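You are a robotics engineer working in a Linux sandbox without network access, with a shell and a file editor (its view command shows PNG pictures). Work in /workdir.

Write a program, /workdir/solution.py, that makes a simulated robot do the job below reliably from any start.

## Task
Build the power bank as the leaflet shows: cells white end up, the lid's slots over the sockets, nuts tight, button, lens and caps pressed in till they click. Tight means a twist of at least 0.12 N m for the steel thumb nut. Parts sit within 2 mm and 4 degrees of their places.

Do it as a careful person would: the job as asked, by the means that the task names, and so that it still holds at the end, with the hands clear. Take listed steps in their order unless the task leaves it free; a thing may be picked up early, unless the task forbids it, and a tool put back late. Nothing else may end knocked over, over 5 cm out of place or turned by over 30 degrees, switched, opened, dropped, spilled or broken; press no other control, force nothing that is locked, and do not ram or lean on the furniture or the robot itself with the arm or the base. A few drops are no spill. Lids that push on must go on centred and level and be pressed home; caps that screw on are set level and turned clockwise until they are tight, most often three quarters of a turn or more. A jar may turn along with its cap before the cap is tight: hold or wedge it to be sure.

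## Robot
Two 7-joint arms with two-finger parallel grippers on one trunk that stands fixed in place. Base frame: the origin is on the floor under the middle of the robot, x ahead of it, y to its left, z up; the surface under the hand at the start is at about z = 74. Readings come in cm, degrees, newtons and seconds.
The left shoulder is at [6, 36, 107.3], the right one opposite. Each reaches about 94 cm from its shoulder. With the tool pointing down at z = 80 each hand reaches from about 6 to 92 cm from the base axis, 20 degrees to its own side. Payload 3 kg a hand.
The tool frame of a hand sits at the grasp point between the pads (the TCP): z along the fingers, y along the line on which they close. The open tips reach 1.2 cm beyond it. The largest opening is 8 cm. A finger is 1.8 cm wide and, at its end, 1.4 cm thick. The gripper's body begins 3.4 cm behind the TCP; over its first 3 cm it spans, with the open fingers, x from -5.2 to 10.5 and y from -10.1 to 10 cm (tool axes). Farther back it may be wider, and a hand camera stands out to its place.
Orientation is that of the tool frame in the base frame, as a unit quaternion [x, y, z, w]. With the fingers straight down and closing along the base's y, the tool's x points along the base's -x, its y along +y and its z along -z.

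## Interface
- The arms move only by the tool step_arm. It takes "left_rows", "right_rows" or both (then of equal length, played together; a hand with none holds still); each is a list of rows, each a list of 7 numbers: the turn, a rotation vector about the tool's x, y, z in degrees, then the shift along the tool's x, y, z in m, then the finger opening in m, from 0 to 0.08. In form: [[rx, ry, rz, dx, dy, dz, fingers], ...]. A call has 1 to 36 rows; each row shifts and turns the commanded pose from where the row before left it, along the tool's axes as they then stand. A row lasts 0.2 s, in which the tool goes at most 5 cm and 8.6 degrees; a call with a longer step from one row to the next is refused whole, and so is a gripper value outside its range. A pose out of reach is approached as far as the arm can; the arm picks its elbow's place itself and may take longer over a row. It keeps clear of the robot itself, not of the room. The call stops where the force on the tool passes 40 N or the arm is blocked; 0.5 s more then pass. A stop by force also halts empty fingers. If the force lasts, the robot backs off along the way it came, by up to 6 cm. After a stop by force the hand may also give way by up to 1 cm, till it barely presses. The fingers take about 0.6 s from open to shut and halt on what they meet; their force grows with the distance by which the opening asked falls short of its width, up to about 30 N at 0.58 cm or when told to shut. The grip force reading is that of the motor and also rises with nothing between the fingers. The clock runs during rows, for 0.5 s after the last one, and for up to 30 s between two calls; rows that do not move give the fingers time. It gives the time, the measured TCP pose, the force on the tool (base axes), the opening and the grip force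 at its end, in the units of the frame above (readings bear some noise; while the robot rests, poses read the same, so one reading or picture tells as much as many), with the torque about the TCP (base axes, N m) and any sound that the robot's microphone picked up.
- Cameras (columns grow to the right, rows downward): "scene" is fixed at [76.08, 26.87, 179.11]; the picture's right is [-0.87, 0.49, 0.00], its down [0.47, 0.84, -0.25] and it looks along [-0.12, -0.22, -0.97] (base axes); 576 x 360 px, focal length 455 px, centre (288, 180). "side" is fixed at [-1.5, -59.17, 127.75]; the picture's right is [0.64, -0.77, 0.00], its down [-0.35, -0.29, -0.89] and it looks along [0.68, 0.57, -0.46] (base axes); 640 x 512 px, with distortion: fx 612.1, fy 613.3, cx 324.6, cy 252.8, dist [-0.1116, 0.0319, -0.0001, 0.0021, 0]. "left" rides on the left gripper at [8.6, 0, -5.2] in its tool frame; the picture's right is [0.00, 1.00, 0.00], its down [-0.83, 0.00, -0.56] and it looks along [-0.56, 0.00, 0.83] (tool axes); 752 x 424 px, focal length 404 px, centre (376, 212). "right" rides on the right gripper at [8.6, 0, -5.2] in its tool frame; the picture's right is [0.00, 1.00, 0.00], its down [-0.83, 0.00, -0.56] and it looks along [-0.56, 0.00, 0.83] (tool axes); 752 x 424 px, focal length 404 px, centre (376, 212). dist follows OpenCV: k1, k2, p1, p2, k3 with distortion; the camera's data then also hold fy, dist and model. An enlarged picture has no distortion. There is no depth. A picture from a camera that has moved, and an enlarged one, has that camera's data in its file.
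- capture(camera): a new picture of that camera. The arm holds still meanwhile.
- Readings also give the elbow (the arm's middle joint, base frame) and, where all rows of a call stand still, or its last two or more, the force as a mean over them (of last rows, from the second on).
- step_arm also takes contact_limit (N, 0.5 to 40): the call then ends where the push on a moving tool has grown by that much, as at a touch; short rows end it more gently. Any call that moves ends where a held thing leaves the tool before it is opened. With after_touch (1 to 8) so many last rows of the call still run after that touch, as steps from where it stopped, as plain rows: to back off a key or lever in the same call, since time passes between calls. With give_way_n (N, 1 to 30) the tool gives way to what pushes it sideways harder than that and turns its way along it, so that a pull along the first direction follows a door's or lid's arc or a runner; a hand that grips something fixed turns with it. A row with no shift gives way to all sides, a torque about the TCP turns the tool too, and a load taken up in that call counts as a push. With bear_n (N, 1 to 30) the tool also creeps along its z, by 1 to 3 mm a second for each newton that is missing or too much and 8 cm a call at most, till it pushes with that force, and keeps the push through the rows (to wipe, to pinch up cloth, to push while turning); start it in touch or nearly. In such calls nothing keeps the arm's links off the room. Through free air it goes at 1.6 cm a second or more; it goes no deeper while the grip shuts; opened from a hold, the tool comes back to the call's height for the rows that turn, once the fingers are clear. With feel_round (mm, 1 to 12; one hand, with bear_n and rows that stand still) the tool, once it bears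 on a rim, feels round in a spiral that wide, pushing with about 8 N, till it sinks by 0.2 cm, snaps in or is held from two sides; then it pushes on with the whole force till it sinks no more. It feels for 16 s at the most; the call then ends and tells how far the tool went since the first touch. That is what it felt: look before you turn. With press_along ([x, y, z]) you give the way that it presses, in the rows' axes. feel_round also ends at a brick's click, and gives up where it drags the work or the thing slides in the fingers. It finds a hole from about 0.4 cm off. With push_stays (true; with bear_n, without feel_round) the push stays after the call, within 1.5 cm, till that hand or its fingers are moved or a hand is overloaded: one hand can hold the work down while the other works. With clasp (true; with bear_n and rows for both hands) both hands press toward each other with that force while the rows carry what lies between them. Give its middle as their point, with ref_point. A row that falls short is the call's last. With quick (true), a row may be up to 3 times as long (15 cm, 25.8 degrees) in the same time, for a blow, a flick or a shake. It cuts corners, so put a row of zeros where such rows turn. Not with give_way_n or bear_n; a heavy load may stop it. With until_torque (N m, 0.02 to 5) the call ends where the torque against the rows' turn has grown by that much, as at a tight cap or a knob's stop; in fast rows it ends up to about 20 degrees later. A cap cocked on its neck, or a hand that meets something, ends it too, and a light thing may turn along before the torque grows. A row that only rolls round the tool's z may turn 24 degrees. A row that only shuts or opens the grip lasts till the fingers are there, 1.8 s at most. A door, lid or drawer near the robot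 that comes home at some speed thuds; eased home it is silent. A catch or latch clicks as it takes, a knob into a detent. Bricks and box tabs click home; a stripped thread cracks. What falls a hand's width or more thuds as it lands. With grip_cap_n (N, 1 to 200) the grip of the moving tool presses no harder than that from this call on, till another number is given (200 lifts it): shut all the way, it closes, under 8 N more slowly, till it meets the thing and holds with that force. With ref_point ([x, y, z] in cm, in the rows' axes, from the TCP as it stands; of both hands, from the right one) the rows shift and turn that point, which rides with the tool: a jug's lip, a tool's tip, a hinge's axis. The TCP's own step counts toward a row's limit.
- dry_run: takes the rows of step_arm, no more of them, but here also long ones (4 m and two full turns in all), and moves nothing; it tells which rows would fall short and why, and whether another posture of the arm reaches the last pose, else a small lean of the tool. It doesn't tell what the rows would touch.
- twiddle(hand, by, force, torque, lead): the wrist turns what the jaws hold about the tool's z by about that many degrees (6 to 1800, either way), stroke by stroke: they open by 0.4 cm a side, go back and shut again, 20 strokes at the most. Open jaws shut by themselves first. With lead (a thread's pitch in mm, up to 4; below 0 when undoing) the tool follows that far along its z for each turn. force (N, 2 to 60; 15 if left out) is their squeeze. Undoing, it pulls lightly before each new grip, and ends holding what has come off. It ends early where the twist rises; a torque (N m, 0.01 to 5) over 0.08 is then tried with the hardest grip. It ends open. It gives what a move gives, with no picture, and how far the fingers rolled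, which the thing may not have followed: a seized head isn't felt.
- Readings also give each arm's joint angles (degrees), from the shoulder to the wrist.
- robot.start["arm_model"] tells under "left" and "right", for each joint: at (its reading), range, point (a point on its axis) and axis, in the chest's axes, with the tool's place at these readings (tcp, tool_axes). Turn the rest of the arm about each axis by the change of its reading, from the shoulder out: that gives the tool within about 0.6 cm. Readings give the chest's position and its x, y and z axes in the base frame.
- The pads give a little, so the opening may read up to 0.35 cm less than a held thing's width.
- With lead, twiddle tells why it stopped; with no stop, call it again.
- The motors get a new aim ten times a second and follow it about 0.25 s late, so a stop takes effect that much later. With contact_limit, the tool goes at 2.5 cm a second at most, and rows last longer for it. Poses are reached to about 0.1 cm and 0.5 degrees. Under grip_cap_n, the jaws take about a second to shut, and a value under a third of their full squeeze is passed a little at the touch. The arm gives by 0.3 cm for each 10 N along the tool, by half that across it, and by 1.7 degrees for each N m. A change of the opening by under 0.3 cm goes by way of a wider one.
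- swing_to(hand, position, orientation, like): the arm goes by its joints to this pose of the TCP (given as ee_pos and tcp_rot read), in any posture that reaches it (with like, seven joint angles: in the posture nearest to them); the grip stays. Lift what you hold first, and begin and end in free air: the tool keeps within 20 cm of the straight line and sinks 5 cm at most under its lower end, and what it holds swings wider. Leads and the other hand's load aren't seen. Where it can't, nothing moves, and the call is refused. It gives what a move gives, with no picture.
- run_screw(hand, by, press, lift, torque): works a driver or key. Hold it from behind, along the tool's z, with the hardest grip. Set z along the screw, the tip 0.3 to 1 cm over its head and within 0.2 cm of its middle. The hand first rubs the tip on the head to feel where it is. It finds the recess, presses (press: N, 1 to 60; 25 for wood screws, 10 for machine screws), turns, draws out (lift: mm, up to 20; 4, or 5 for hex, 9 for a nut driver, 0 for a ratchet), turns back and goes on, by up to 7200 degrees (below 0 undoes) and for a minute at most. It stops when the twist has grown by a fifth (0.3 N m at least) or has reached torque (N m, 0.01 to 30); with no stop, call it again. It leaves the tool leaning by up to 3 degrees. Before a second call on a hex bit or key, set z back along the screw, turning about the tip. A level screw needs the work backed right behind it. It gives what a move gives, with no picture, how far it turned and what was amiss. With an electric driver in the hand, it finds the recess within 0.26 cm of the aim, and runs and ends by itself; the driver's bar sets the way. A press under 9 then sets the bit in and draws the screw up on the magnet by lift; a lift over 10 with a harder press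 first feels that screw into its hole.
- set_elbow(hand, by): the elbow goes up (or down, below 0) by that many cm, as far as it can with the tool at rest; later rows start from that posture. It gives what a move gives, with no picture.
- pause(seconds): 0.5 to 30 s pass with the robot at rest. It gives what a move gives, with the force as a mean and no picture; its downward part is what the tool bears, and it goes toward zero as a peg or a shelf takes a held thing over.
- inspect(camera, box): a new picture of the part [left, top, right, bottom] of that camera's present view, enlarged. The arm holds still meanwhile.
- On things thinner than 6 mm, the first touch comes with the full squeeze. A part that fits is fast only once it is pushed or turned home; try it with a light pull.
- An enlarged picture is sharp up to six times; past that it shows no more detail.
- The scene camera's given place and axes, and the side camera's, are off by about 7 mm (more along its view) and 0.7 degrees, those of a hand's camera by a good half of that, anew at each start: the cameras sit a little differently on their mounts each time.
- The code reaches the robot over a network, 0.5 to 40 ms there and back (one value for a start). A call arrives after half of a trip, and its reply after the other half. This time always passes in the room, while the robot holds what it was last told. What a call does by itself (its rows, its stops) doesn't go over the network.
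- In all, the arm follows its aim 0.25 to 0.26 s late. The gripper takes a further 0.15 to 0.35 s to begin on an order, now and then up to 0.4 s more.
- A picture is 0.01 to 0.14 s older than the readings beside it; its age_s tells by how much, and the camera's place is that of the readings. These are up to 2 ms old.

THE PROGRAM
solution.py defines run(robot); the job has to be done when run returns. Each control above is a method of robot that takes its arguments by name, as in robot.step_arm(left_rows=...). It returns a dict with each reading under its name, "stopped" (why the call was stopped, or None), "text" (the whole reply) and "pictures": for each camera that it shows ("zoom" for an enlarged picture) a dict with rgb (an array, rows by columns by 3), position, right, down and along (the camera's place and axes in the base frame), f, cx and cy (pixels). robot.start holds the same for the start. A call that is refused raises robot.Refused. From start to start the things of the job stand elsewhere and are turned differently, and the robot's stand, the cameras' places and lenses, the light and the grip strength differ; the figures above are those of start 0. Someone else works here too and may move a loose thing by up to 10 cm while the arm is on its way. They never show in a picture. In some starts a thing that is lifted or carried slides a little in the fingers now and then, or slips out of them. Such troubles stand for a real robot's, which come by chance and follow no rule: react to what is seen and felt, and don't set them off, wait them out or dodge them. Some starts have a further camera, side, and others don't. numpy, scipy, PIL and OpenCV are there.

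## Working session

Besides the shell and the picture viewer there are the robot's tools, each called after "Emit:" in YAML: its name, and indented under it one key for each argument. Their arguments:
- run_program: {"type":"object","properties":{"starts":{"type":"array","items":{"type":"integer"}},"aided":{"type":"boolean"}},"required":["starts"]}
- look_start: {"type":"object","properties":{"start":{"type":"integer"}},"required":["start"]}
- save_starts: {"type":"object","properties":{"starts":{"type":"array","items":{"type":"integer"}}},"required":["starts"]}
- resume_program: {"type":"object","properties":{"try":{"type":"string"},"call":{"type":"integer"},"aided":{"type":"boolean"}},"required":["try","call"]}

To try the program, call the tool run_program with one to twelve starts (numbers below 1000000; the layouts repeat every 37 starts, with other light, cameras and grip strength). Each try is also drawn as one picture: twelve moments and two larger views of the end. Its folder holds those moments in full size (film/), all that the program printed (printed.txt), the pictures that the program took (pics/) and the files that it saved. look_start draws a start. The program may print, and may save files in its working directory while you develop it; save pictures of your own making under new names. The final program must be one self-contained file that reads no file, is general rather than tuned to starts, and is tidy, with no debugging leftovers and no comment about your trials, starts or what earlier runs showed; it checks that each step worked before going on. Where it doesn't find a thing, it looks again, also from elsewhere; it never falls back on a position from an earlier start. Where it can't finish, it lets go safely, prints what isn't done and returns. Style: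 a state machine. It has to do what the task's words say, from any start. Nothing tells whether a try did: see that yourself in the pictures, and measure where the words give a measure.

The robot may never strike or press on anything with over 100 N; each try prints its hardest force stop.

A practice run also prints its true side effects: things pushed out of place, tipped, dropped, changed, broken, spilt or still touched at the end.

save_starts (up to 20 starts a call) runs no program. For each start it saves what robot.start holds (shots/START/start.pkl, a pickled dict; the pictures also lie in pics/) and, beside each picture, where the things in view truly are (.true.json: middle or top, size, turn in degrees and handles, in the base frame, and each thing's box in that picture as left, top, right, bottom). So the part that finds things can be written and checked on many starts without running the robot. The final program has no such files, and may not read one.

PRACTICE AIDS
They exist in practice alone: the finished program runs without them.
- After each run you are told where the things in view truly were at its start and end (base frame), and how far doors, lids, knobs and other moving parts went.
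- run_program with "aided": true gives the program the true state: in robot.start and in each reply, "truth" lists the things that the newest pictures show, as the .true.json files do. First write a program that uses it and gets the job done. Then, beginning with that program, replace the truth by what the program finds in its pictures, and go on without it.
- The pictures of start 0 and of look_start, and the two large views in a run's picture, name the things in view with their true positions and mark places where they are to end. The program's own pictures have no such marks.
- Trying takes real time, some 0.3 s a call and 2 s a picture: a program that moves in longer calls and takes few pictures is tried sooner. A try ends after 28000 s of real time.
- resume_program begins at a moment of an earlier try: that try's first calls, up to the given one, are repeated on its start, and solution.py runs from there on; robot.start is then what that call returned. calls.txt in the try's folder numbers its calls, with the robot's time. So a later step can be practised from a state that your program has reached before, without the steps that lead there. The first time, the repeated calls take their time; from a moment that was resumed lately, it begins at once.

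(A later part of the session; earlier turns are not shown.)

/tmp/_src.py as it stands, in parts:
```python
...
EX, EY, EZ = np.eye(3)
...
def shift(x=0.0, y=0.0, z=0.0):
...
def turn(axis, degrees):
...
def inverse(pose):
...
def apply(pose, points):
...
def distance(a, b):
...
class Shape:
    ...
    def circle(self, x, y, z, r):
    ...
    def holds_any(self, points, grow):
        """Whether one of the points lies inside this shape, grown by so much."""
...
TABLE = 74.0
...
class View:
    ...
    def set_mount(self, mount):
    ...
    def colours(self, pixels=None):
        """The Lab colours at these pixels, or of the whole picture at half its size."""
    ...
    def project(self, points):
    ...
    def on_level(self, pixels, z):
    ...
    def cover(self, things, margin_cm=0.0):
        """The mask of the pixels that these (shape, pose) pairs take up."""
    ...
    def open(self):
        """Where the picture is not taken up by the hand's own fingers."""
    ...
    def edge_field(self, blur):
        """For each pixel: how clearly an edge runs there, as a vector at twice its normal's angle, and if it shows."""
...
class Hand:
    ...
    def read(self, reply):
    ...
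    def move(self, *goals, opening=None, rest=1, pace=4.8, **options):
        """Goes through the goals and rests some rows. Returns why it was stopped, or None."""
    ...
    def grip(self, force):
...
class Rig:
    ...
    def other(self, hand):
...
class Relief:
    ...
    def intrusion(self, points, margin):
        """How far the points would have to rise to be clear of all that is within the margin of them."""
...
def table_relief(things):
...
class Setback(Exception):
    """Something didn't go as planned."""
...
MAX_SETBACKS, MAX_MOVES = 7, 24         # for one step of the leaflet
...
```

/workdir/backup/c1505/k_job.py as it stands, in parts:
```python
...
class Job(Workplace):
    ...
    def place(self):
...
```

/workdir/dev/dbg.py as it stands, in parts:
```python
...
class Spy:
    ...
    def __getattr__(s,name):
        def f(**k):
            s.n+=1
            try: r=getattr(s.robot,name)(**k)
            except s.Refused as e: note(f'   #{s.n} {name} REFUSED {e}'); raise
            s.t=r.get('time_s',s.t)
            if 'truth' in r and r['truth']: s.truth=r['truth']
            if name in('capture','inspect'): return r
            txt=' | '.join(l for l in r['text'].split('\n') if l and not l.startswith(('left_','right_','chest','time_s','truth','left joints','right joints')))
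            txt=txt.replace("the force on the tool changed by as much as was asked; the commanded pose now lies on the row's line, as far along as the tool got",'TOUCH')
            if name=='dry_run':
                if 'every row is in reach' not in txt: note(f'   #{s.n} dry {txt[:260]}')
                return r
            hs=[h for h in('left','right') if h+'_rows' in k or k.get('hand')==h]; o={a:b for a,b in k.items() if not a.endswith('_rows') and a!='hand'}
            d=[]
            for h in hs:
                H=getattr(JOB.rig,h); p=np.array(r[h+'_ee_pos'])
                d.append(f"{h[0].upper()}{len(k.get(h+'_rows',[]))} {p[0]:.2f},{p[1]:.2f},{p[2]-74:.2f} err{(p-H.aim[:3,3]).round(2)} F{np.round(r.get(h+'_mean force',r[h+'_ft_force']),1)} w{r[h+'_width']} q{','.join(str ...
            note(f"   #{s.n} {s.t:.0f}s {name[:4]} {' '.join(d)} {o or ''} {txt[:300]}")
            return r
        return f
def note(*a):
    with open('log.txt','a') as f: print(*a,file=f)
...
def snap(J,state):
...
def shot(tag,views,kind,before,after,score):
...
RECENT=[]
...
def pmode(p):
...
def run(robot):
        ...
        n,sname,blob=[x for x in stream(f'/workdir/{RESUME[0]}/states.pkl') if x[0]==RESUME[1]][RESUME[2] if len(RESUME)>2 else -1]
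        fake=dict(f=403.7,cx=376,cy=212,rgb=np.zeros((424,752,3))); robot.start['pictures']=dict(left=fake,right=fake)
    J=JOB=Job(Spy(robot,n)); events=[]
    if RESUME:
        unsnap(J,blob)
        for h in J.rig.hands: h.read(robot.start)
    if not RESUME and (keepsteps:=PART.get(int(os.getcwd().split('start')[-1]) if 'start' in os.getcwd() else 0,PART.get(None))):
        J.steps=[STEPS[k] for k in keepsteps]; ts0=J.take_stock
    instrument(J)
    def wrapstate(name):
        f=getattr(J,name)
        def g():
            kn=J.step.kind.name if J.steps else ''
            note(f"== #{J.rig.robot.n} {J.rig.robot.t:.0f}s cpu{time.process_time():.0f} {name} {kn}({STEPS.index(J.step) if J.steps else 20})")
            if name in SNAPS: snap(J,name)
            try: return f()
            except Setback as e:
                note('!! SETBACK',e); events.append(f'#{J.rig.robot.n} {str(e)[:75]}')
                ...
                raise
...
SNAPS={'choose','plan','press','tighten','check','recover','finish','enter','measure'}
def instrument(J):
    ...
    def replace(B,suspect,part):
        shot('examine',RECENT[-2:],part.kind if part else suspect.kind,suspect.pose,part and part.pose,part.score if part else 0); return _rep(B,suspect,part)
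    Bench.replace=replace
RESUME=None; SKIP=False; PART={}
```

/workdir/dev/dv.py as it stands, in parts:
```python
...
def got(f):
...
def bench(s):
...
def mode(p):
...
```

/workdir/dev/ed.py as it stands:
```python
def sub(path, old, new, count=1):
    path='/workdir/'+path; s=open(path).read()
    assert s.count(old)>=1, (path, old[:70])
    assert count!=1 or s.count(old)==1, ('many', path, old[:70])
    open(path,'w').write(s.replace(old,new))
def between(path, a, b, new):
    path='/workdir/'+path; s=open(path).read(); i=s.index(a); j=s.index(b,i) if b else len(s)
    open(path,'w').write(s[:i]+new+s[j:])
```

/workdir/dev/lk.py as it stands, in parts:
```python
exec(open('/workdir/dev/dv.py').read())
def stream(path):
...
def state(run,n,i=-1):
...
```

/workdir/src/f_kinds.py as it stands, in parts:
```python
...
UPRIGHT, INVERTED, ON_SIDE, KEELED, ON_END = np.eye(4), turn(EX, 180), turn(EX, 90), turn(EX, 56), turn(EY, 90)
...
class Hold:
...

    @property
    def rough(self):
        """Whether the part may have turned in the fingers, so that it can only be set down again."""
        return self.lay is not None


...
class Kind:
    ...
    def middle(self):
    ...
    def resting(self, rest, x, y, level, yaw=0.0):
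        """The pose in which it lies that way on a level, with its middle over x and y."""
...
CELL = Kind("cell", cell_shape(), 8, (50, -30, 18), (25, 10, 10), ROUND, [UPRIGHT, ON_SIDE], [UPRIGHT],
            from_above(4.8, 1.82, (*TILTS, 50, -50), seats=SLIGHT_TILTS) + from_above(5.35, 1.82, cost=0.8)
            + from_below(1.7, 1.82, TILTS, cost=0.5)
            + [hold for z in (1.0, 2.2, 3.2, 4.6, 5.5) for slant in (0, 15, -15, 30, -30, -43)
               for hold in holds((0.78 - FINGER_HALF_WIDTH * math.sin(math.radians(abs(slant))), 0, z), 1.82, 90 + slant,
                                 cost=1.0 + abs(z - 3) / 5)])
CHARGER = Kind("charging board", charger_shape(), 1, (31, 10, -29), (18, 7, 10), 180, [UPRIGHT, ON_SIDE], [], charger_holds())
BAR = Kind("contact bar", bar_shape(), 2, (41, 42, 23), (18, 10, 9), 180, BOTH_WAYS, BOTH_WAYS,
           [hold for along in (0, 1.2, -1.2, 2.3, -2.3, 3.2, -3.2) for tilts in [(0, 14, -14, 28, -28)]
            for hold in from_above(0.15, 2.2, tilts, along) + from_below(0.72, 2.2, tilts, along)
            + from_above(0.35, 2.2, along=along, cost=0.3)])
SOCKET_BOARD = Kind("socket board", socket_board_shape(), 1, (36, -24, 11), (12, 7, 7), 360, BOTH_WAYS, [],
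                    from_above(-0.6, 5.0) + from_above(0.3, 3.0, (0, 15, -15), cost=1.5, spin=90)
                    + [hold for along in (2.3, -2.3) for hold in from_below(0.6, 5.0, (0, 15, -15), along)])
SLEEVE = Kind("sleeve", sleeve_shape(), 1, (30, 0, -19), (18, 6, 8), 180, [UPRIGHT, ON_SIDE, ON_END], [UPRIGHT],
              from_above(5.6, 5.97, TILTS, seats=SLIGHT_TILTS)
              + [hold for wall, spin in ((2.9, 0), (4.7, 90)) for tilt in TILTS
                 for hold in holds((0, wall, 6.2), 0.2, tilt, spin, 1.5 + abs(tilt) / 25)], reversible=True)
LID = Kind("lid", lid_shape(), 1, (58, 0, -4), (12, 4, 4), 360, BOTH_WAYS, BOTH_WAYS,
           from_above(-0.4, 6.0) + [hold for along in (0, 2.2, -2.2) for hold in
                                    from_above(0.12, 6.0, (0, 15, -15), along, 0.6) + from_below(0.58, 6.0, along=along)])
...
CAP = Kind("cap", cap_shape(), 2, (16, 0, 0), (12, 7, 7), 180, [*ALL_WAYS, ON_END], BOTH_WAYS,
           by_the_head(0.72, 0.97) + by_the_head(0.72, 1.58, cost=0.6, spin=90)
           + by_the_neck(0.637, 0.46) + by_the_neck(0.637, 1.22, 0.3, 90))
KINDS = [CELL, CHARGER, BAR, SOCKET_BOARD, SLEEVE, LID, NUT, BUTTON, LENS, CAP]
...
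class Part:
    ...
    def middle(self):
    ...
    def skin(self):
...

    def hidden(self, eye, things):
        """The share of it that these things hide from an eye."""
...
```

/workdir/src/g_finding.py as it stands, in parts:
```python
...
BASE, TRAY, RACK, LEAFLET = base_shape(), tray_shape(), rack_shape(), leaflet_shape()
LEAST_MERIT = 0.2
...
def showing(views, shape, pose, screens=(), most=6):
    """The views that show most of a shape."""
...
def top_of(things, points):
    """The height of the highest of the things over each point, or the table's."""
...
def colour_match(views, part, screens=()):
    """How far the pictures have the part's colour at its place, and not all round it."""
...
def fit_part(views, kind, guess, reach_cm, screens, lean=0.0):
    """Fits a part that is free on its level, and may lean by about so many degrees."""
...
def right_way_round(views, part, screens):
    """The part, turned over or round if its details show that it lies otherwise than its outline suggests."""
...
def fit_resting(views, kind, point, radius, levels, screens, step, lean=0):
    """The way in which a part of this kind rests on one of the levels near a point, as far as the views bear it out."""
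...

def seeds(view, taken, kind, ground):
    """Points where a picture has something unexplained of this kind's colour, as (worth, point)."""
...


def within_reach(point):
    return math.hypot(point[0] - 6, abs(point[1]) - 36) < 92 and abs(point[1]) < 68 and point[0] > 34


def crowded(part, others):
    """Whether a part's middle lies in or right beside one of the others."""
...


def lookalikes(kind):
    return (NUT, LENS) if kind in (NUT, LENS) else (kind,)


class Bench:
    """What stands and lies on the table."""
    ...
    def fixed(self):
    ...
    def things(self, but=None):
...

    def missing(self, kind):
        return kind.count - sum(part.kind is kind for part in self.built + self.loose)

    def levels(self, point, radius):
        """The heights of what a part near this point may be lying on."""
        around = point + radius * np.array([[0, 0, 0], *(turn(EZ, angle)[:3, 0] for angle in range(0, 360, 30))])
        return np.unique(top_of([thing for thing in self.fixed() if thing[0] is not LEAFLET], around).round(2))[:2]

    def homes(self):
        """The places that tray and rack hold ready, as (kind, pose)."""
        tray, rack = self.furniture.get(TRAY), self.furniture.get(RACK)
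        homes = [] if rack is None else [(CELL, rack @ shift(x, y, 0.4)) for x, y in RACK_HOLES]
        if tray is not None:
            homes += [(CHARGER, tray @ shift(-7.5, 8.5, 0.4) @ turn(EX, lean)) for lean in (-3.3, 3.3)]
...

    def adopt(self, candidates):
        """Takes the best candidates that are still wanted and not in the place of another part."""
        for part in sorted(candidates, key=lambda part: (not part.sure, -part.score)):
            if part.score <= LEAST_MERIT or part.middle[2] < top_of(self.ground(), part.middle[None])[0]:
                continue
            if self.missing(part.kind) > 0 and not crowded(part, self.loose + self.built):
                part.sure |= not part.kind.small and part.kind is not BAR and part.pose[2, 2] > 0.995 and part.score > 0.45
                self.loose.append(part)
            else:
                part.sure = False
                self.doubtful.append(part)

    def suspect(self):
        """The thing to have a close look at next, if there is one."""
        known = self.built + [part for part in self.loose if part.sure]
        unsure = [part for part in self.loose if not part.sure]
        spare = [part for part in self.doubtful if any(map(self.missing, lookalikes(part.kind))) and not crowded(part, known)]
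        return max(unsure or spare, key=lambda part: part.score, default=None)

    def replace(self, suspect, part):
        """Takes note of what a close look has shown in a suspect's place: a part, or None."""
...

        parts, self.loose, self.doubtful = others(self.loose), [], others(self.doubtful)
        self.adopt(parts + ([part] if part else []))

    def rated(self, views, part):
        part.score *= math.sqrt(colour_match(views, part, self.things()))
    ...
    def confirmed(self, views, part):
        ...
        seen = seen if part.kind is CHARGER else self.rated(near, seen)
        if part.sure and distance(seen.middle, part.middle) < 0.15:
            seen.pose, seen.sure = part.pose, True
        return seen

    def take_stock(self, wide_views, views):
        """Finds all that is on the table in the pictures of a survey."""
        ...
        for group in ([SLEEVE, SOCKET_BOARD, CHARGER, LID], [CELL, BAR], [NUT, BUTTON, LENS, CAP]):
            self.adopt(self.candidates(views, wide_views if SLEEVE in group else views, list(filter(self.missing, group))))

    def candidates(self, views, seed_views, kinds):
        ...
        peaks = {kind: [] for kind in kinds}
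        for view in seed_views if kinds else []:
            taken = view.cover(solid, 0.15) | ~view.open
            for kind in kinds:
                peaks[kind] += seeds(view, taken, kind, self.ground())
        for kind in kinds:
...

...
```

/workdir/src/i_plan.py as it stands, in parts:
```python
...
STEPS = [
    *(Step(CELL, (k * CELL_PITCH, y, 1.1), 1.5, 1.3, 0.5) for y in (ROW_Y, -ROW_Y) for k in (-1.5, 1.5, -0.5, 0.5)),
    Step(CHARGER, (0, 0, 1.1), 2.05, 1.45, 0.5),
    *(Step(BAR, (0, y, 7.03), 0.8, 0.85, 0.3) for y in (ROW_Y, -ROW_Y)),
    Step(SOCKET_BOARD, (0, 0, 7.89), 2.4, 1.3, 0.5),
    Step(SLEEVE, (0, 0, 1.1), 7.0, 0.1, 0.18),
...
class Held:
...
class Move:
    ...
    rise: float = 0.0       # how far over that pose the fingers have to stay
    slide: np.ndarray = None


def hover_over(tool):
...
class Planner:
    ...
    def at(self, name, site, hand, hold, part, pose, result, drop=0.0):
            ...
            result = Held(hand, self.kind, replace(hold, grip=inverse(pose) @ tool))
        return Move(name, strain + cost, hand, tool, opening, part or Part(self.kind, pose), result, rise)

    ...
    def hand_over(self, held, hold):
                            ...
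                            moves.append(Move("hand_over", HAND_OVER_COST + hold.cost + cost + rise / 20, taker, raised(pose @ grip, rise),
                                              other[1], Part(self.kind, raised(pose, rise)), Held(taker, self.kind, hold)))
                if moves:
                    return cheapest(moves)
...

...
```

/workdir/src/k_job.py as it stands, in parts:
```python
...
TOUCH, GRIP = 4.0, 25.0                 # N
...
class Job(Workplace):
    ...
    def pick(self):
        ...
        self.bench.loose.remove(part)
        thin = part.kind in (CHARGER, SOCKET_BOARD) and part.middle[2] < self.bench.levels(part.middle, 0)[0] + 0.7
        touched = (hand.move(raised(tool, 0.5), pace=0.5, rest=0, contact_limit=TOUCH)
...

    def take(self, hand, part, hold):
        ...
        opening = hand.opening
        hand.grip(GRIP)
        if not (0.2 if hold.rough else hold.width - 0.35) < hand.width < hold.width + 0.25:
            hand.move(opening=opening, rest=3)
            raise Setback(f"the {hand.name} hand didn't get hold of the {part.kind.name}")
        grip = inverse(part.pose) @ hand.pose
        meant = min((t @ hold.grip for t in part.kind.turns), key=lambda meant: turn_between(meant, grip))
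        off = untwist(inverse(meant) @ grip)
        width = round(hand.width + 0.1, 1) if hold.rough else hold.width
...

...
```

View /workdir/v/a.png

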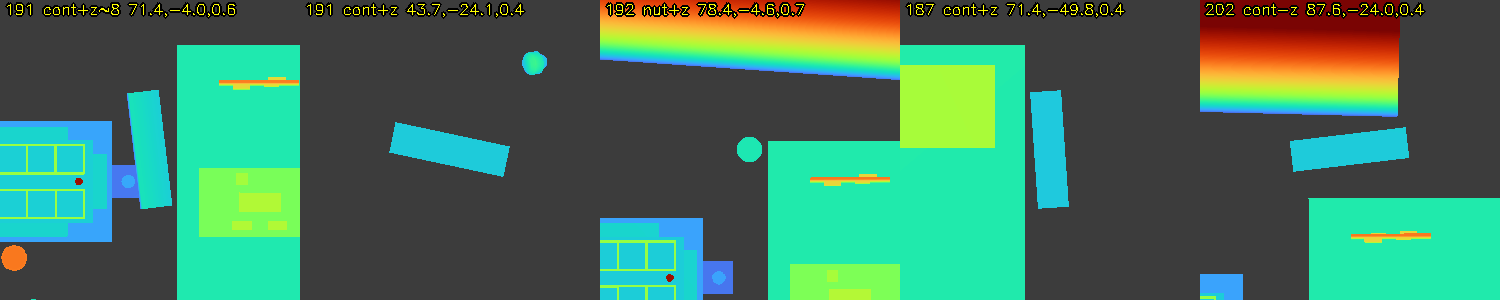

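```bash
cd /workdir; cat > /tmp/e.py <<'EOF'
import sys; sys.path.insert(0,'/workdir/dev')
from ed import *
between('src/g_finding.py','def seeds(','def within_reach','''def seeds(view, taken, kind, ground, relief):
    """Points where a picture has something unexplained of this kind's colour, as (worth, point)."""
    scale = view.f / (view.eye[2] - TABLE)
    likeness = kind.likeness(view.colours()) * ~taken[::2, ::2]
    if kind.small:
        edges = cv2.magnitude(*cv2.split(view.edge_field(1))[:2]) * ~taken
        for shape, pose in ground:
            for pixel in np.round(view.project(apply(pose, shape.edges(apply(inverse(pose), view.eye))[0]))).astype(int).tolist():
                cv2.circle(edges, pixel, round(max(0.62 * shape.spacing, 0.15) * scale), 0, -1)
        likeness = likeness * cv2.GaussianBlur(cv2.pyrDown(edges), (0, 0), 0.12 * scale)
    likeness = cv2.GaussianBlur(np.float32(likeness), (0, 0), min(0.3 * kind.size, 0.6) * scale / 2)
    rows, columns = np.nonzero((likeness == cv2.dilate(likeness, np.ones((7, 7)))) & (likeness > 0.02))
    for pixel, worth in zip(2.0 * np.c_[columns, rows], likeness[rows, columns]):
        ray = view.on_level(pixel, TABLE + kind.middle[2] + np.arange(-0.01, 10, 0.1)[:, None])
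        point = ray[relief.intrusion(ray[:, None], 0) + kind.middle[2] > 0][-1]
        if within_reach(point):
            yield worth, point


''')
between('src/g_finding.py','def crowded(','def lookalikes','''def crowded(part, others, margin):
    """Whether a part's middle lies in one of the others, or within the margin of it."""
    return any(other.kind.shape.holds_any(apply(inverse(other.pose), part.middle[None]), margin) for other in others)


''')
between('src/g_finding.py','    def missing(self, kind):','    def homes(self):','''    def missing(self, kind):
        return kind.count - sum(part.kind is kind for part in self.built + self.loose)

    def in_doubt(self, kind):
        return kind.count - sum(part.kind is kind for part in self.built + self.loose if part.sure or part in self.built)

    def levels(self, foot, radius):
        """The heights of what a part with its foot near this point is likeliest to lie on."""
        around = foot + radius * np.array([[0, 0, 0], *(turn(EZ, angle)[:3, 0] for angle in range(0, 360, 30))])
        tops = np.unique(top_of([thing for thing in self.fixed() if thing[0] is not LEAFLET], around).round(2))
        return sorted(tops, key=lambda top: abs(top - foot[2]))[:2]

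''')
between('src/g_finding.py','    def adopt(self, candidates):','    def replace(self','''    def adopt(self, candidates):
        """Takes the best candidates that are still wanted and not in the place of another thing."""
        for part in sorted(candidates, key=lambda part: (not part.sure, -part.score)):
            if part.score <= LEAST_MERIT or part.middle[2] < top_of(self.ground(), part.middle[None])[0] or crowded(part, self.built, 0):
                continue
            if self.missing(part.kind) > 0 and not crowded(part, self.loose, 0 if part.sure else 0.5):
                part.sure |= part.kind in (CELL, SOCKET_BOARD, SLEEVE, LID) and part.pose[2, 2] > 0.995 and part.score > 0.45
                self.loose.append(part)
            else:
                part.sure = False
                self.doubtful.append(part)

    def suspect(self):
        """The thing to have a close look at next, if there is one."""
        known, unsure = ([part for part in self.loose if part.sure == sure] for sure in (True, False))
        spare = [part for part in self.doubtful if any(map(self.missing, lookalikes(part.kind))) and not crowded(part, known, 0.5)]
        return max(unsure or spare, key=lambda part: part.score, default=None)

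''')
between('src/g_finding.py','''            self.adopt(self.candidates(''',None,'''            self.adopt(self.candidates(views, wide_views if SLEEVE in group else views, list(filter(self.in_doubt, group))))

    def candidates(self, views, seed_views, kinds):
        """Fits parts of these kinds wherever the seed views have their colour. The best spots also count as doubtful."""
        ground = [thing for thing in self.fixed() if thing[0] is not LEAFLET]
        relief, peaks = table_relief(ground), {kind: [] for kind in kinds}
        for view in seed_views if kinds else []:
            taken = view.cover([thing for thing in self.things() if all(thing[0] is not shape for shape, _ in self.ground())], 0.15)
            for kind in kinds:
                unlike = [part.body for part in self.built if kind.likeness(np.float32(part.kind.colour)) < 0.05]
                peaks[kind] += seeds(view, (taken & ~view.cover(unlike, -0.0) if unlike else taken) | ~view.open, kind, ground, relief)
        for kind in kinds:
            tried, radius = [], 0.45 * kind.size + 0.2
            for worth, point in sorted(peaks[kind], key=lambda peak: -peak[0]):
                if len(tried) < self.in_doubt(kind) + 5 and all(distance(point[:2], other) > min(0.6 * kind.size, 3) for other in tried):
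                    tried.append(point[:2])
                    foot = point - kind.middle[2] * EZ
                    upright, levels = kind.resting(UPRIGHT, *foot), self.levels(foot, radius)
                    self.doubtful += [Part(kind, upright, 0.1 * worth, leeway=0.5 + 0.15 * kind.size)] * (len(tried) <= 3)
                    if near := showing(views, kind.shape, upright, self.fixed(), 4):
                        yield self.rated(near, fit_resting(near, kind, point, radius, levels, self.things(),
                                                           0.1 if kind.small else 0.25, 4 * (len(levels) > 1 and kind is BAR)))

    def identify(self, views, suspect):
        """The part that close views show best in about a suspect's place."""
        def best_of(parts):
            return max(parts, key=lambda part: part.score)

        size, screens, kinds = suspect.kind.size, self.things(but=suspect), lookalikes(suspect.kind)
        levels = self.levels(suspect.foot, 0.45 * size + 0.2)
        best = best_of(fit_resting(views, kind, suspect.middle, 0.7 + 0.1 * size + suspect.leeway, levels, screens,
                                   0.05 if kind.small else 0.15) for kind in kinds)
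        for fits in ([lambda: fit_part(views, suspect.kind, suspect.pose, 0.25, screens, 6)],
                     [partial(fit_anyhow, views, kind, suspect.middle, 1.9 + 0.15 * size, screens) for kind in kinds]):
            if best.score < 0.85:
                askew = best_of(fit() for fit in fits)
                best = askew if askew.evidence > best.evidence and askew.score > best.score + 0.08 else best
        return right_way_round(views, best, screens)


''')
between('src/g_finding.py','''        for view in seed_views if kinds else []:''','''        for kind in kinds:
            tried, radius''','''        others = [thing for thing in self.things() if all(thing[0] is not shape or thing[1] is not pose for shape, pose in ground)]
        for view in seed_views if kinds else []:
            taken = view.cover(others, 0.15) | ~view.open
            for kind in kinds:
                alike = [part.body for part in self.built if kind.likeness(np.float32(part.kind.colour)) > 0.05]
                peaks[kind] += seeds(view, taken | view.cover(alike + [(BASE, self.base)] * (kind is CAP), 0.15), kind, ground, relief)
''')
sub('src/f_kinds.py','''    def hidden(self, eye''','''    @property
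    def foot(self):
        return np.r_[self.middle[:2], self.skin[:, 2].min()]

    def hidden(self, eye''')
sub('src/k_job.py',"self.bench.levels(part.middle, 0)[0]","self.bench.levels(part.foot, 0)[0]")
sub('src/k_job.py','''        hand.grip(GRIP)
        if not (0.2''','''        hand.grip(GRIP)
        for _ in range(2 * part.kind.small * (not hold.rough)):
            if hand.width > hold.width + 0.25:      # the fingers have caught the head along with the neck
                hand.move(opening=opening, rest=3)
                hand.move(shift(*-0.12 * part.pose[:3, 2]) @ hand.aim, rest=2)
                hand.grip(GRIP)
        if not (0.2''')
sub('src/k_job.py','''            hand.move(opening=opening, rest=3)
            raise Setback(f"the {hand.name} hand didn't get hold''','''            hand.move(opening=opening, rest=3)
            self.move.hold.cost += 1.5
            raise Setback(f"the {hand.name} hand didn't get hold''')
sub('src/i_plan.py','''    slide: np.ndarray = None
''','''    slide: np.ndarray = None
    hold: Hold = None       # the one that it was planned with
''')
sub('src/i_plan.py',"part or Part(self.kind, pose), result, rise)","part or Part(self.kind, pose), result, rise, hold=hold)")
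sub('src/i_plan.py',"Held(taker, self.kind, hold)))\n                if moves","Held(taker, self.kind, hold), hold=hold))\n                if moves")
sub('dev/dbg.py','''            try: r=getattr(s.robot,name)(**k)
''','''            if time.time()-T0>CUT*60: raise TimeoutError('real-time cut-off')
            dropping=name=='step_arm' and inject(k)
            try: r=getattr(s.robot,name)(**k)
''')
sub('dev/dbg.py','''            s.t=r.get('time_s',s.t)
''','''            if dropping: r['stopped']='the held thing left the tool'; r['text']+='\\nINJECTED left the tool'
            s.t=r.get('time_s',s.t)
''')
sub('dev/dbg.py','def note(*a):','''T0=time.time(); CUT=40; DROPS={}; TODO=[]
def startno(): return int(os.getcwd().split('start')[-1]) if 'start' in os.getcwd() else 0
def inject(k):
    """TODO: list of (step index, state, share of the way)"""
    J=JOB
    if not J.held or not J.steps: return False
    key=J.held.hand.name+'_rows'; rows=k.get(key,[])
    for item in TODO:
        if item[0]==STEPS.index(J.step) and J.now in item[1] and len(rows)>=8 and 'contact_limit' not in k:
            flat_=[i for i in range(len(rows))]; n=max(1,min(int(item[2]*len(rows)),len(rows)-1,29)); TODO.remove(item)
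            wide=min(J.held.hand.width+.7,8)/100; more=(rows[n:n+3]+[[0]*7]*3)[:3]
            k[key]=rows[:n]+[[*r[:6],wide] for r in more]+[[0,0,0,0,0,0,0]]*4; return True
    return False
def note(*a):''')
sub('dev/dbg.py',"    instrument(J)\n","    instrument(J); TODO.extend(DROPS.get(startno(),DROPS.get(None,[]))); J.now=''\n")
sub('dev/dbg.py',"            if name in SNAPS: snap(J,name)","            J.now=name\n            if name in SNAPS: snap(J,name)")
sub('dev/dbg.py',"shot('examine',RECENT[-2:],","shot('examine',VIEWS[0] if VIEWS else [],")
sub('dev/dbg.py',"    Bench.replace=replace\n","""    Bench.replace=replace
    _id=Bench.identify; VIEWS=[]
    def identify(B,views,suspect):
        r=_id(B,views,suspect); VIEWS[:]=[list(views)]; note(f'  identify {len(views)} views {suspect.kind.name}@{suspect.middle.round(1)} s{suspect.score:.2f} -> {r.kind.name}{pmode(r)}@{r.middle.round(1)} {r.score:.2f} col {colour_match(views,r,B.things(but=suspect)):.2f}'); return r
    Bench.identify=identify
""")
EOF
python3 /tmp/e.py; export OMP_NUM_THREADS=1; cat > dev/tstock.py <<'EOF'
exec(open('/workdir/dev/lk.py').read())
for a in sys.argv[1:]:
    run,n=(a.split(':')+[''])[:2]
    o=got(f'/workdir/runs/{run}/out{n}.pkl')
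    for q in o['survey']:
        for v in [q['full'],*q['tiles']]: v.set_mount(o['cal'][q['hand']]['mount'])
    B=state(run,int(n)).bench if n else Bench(o['cal']['left']['base'])
    t=time.time(); B.take_stock([q['full'] for q in o['survey']],[t for q in o['survey'] for t in q['tiles']])
    d=lambda p:f'{p.kind.name[:4]}{mode(p)}@{p.middle[0]:.1f},{p.middle[1]:.1f},{p.middle[2]-74:.1f}:{p.score:.2f}'
    print(a,f'{time.time()-t:.0f}s missing',[k.name for k in KINDS if B.missing(k)],'\n  unsure',*[d(p) for p in B.loose if not p.sure],'\n  doubtful',*[d(p) for p in sorted(B.doubtful,key=lambda p:-p.score) if p.score>.35 or B.missing(p.kind) or p.kind is CHARGER])
EOF
ls runs/040_*/out*.pkl | tr '\n' ' '; (python3 dev/tstock.py 040_start257 040_start257:359 040_start253 & python3 dev/tstock.py 040_start250:432 040_start254:500 040_start256:531; wait)
```

```text
runs/040_start250/out.pkl runs/040_start250/out432.pkl runs/040_start250/out476.pkl runs/040_start250/out522.pkl runs/040_start250/out568.pkl runs/040_start253/out.pkl runs/040_start253/out494.pkl runs/040_start254/out.pkl runs/040_start254/out218.pkl runs/040_start254/out501.pkl runs/040_start254/out558.pkl runs/040_start254/out615.pkl runs/040_start254/out661.pkl runs/040_start255/out.pkl runs/040_start255/out367.pkl runs/040_start255/out406.pkl runs/040_start255/out445.pkl runs/040_start255/out484.pkl runs/040_start256/out.pkl runs/040_start256/out533.pkl runs/040_start257/out.pkl runs/040_start257/out359.pkl runs/040_start258/out.pkl runs/040_start258/out437.pkl runs/040_start258/out483.pkl runs/040_start258/out522.pkl runs/040_start258/out561.pkl 040_start250:432 2s missing [] 
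  unsure 
  doubtful
040_start257 51s missing [] 
  unsure char+z@80.4,-15.0,3.4:0.74 cont+z@44.9,-27.6,0.4:0.93 cont+z~5@57.1,-14.4,1.6:0.58 cap+z@75.5,-39.5,0.7:0.96 cap+z@70.2,-43.9,0.7:0.88 butt-z@48.6,-19.0,0.7:0.78 nut+z@54.7,-4.7,0.6:0.74 nut+z@62.9,-0.1,0.6:0.67 lens-z@70.6,-39.2,0.7:0.65 
  doubtful cont+z@44.9,-27.6,0.4:0.93 cont+z@57.1,-14.4,1.6:0.55 nut-z@70.7,-39.3,0.6:0.54 slee+z@83.1,23.3,3.9:0.52 slee+z@83.1,23.3,3.9:0.50 slee+z@83.1,23.3,3.9:0.50 cap+y@43.3,-65.5,0.5:0.41 cap+z@42.4,-65.0,0.7:0.40 nut+y@77.8,-4.2,1.4:0.37 nut+y@77.8,2.6,1.4:0.37 char+z@97.4,46.6,3.0:0.09 char+z@77.8,25.1,3.0:0.02 char+z@86.8,28.2,3.0:0.01
040_start257:359 5s missing [] 
  unsure cell+y@70.8,9.5,0.9:0.68 
  doubtful cell+y@70.8,9.5,0.9:0.68
040_start253 42s missing [] 
  unsure char+z@76.2,-27.0,3.4:0.81 cont+z@79.6,-2.4,0.4:0.79 cont+z~23@59.4,-48.4,1.5:0.74 cap+z@81.7,-33.3,0.7:0.92 cap+z@62.6,-0.8,0.7:0.84 nut+z@73.1,-29.5,2.0:0.66 lens-z@35.8,-41.2,0.7:0.66 butt-z@42.5,-22.7,0.7:0.59 nut+y@54.6,-37.5,0.9:0.47 
  doubtful cont+z@79.6,-2.4,0.4:0.79 nut-z@35.7,-41.0,0.7:0.55 cont+z~19@59.5,-48.6,0.9:0.46 char+z@75.9,-26.9,3.4:0.45 slee+z@85.7,18.1,3.9:0.42 cap-z@94.0,42.1,0.7:0.40 cap-x@35.3,55.6,0.8:0.40 nut+y@96.7,-54.4,0.9:0.40 lens+y@95.7,-54.3,0.8:0.37 slee+z@85.7,18.1,3.9:0.36 char+z@93.8,35.6,3.0:0.08 char+z@93.0,42.6,3.0:0.06 char+z@87.3,22.9,3.0:0.03Traceback (most recent call last):
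  File "/workdir/dev/tstock.py", line 4, in <module>
    o=got(f'/workdir/runs/{run}/out{n}.pkl')
  File "<string>", line 63, in got
  File "<string>", line 6, in load
FileNotFoundError: [Errno 2] No such file or directory: '/workdir/runs/040_start254/out500.pkl'
```

```bash
cd /workdir; export OMP_NUM_THREADS=1; sed -i 's/state(run,int(n)).bench/state(run,int(n)-1).bench/' dev/tstock.py; (python3 dev/tstock.py 040_start250:432 040_start254:218 040_start257:359 & python3 dev/tstock.py  040_start254:501 040_start256:533 040_start253:494; wait)
cat > dev/o.py <<'EOF'
SKIP=True; MAX_SETBACKS=5
C=('carry',)
DROPS={}
EOF
dev/mk dev/dbg.py dev/o.py; python3 dev/mock.py 219 | cut -c1-400; mkdir -p backup/c1900; cp src/*.py backup/c1900
```

```text
040_start254:501 3s missing [] 
  unsure char+z@77.6,-24.1,4.4:0.25 
  doubtful char+z@92.5,40.8,3.0:0.09 char+z@77.3,-25.9,4.3:0.08 char+z@93.2,48.0,3.0:0.06
040_start256:533 10s missing [] 
  unsure lid+z@73.6,-21.7,1.7:0.45 
  doubtful lid+z@73.6,-21.7,1.7:0.44 lid+z@73.6,-21.9,0.8:0.40
040_start253:494 2s missing [] 
  unsure cont+z@46.8,2.1,0.4:0.90 
  doubtful cont+z@46.8,2.1,0.4:0.89
040_start250:432 5s missing [] 
  unsure char+z@79.5,-22.1,3.4:0.40 
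  doubtful char+y@83.0,-14.7,1.7:0.34 char+y@83.2,-14.7,0.4:0.26 char+z@92.2,42.2,3.0:0.08 char+z@80.8,-14.0,3.0:0.07 char+z@83.8,-15.9,3.0:0.07
040_start254:218 7s missing [] 
  unsure lens+y@68.2,-46.4,0.8:0.53 cell+y@57.8,4.9,0.9:0.70 
  doubtful cell+z@61.3,20.9,3.6:0.88 cell+z@66.2,21.0,3.6:0.88 cell+z@66.2,16.6,3.6:0.87 cell+y@57.8,4.9,0.9:0.68
040_start257:359 5s missing [] 
  unsure cell+y@70.8,9.5,0.9:0.68 
  doubtful cell+y@70.8,9.5,0.9:0.68
2712 solution.py
Still running in the background as job /tmp/bash_jobs.1000/3d9e86d4759a (pid 21321).
```

```bash
cd /workdir; kill -- -$(cat /tmp/bash_jobs.1000/3d9e86d4759a/pid); export OMP_NUM_THREADS=1; cat > /tmp/e.py <<'EOF'
import sys; sys.path.insert(0,'/workdir/dev')
from ed import *
sub('src/g_finding.py',"part.kind in (CELL, SOCKET_BOARD, SLEEVE, LID) and part.pose","part.kind in (CELL, SLEEVE) and part.pose")
sub('src/g_finding.py','''        if part.sure and distance(seen.middle, part.middle) < 0.15:
            seen.pose, seen.sure = part.pose, True
''','''        if part.sure and distance(seen.middle, part.middle) < 0.15:
            seen.pose, seen.sure = part.pose, True
        seen.sure |= part.kind in (SOCKET_BOARD, LID) and seen.score > 0.45
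''')
EOF
python3 /tmp/e.py; timeout 40 python3 dev/mock.py -219 | head -30 | cut -c1-200
```

```text
(no output)
```

```bash
cd /workdir; export OMP_NUM_THREADS=1; timeout 30 python3 -u dev/mock.py -219 > /tmp/m.txt 2>&1; head -40 /tmp/m.txt | cut -c1-160; tail -5 /tmp/m.txt | cut -c1-160
```

```text
cell          examine     14.7s calls 8 pics 2
cell          examine     17.2s calls 9 pics 2
cell          examine      6.8s calls 4 pics 2
cell          examine      8.2s calls 4 pics 2
cell          examine     15.8s calls 9 pics 2
cell          examine      8.4s calls 4 pics 2
cell          examine     13.4s calls 8 pics 2
cell          examine     17.9s calls 11 pics 2
cell          examine      9.3s calls 6 pics 2
cell          examine     12.4s calls 8 pics 2
cell          examine      9.5s calls 6 pics 2
cell          examine     12.4s calls 8 pics 2
cell          examine     12.4s calls 8 pics 2
cell          examine      9.5s calls 6 pics 2
cell          examine     12.4s calls 8 pics 2
cell          examine     12.4s calls 8 pics 2
cell          examine      9.3s calls 6 pics 2
cell          examine     12.4s calls 8 pics 2
cell          examine      9.5s calls 6 pics 2
cell          examine     12.4s calls 8 pics 2
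cell          examine     12.4s calls 8 pics 2
cell          examine      9.5s calls 6 pics 2
cell          examine     12.4s calls 8 pics 2
cell          examine     12.4s calls 8 pics 2
cell          examine      9.3s calls 6 pics 2
cell          examine     12.4s calls 8 pics 2
cell          examine     12.4s calls 8 pics 2
cell          examine      9.3s calls 6 pics 2
cell          examine     12.4s calls 8 pics 2
cell          examine      9.5s calls 6 pics 2
cell          examine     12.4s calls 8 pics 2
cell          examine     12.4s calls 8 pics 2
cell          examine      9.5s calls 6 pics 2
cell          examine     12.4s calls 8 pics 2
cell          examine     12.4s calls 8 pics 2
cell          examine      9.3s calls 6 pics 2
cell          examine     12.4s calls 8 pics 2
cell          examine      9.5s calls 6 pics 2
cell          examine     12.4s calls 8 pics 2
cell          examine     12.4s calls 8 pics 2
cell          examine     12.4s calls 8 pics 2
cell          examine     12.4s calls 8 pics 2
cell          examine      9.5s calls 6 pics 2
cell          examine     12.4s calls 8 pics 2
cell          examine     12.4s calls 8 pics 2
```

```bash
cd /workdir; export OMP_NUM_THREADS=1; cat > /tmp/e.py <<'EOF'
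import sys; sys.path.insert(0,'/workdir/dev')
from ed import *
sub('src/g_finding.py','''        self.adopt(parts + ([part] if part else []))
''','''        self.adopt(parts + ([part] if part else []))
        self.doubtful = [other for other in self.doubtful if other is not part]
''')
EOF
python3 /tmp/e.py; timeout 100 python3 -u dev/mock.py 219 2>&1 | tail -5 | cut -c1-400; cp src/*.py backup/c1900; dev/mk dev/dbg.py dev/o.py
```

```text
  SETBACK nut no nut is to be seen
The power bank is built.
219 t 1006 calls 472 pics 85 cpu 28 {'examine': 102, 'pick': 300, 'carry': 88, 'enter': 155, 'put_down': 11, 'tighten': 251, 'hand_over': 56, 'press': 36, 'finish': 6} swings 37 Counter({('enter', 'body'): 10}) 0.02
2714 solution.py
cp: target 'backup/c1900': No such file or directory
```

```bash
cd /workdir; mkdir -p backup/c1900; cp src/*.py backup/c1900
```

```text
(no output)
```

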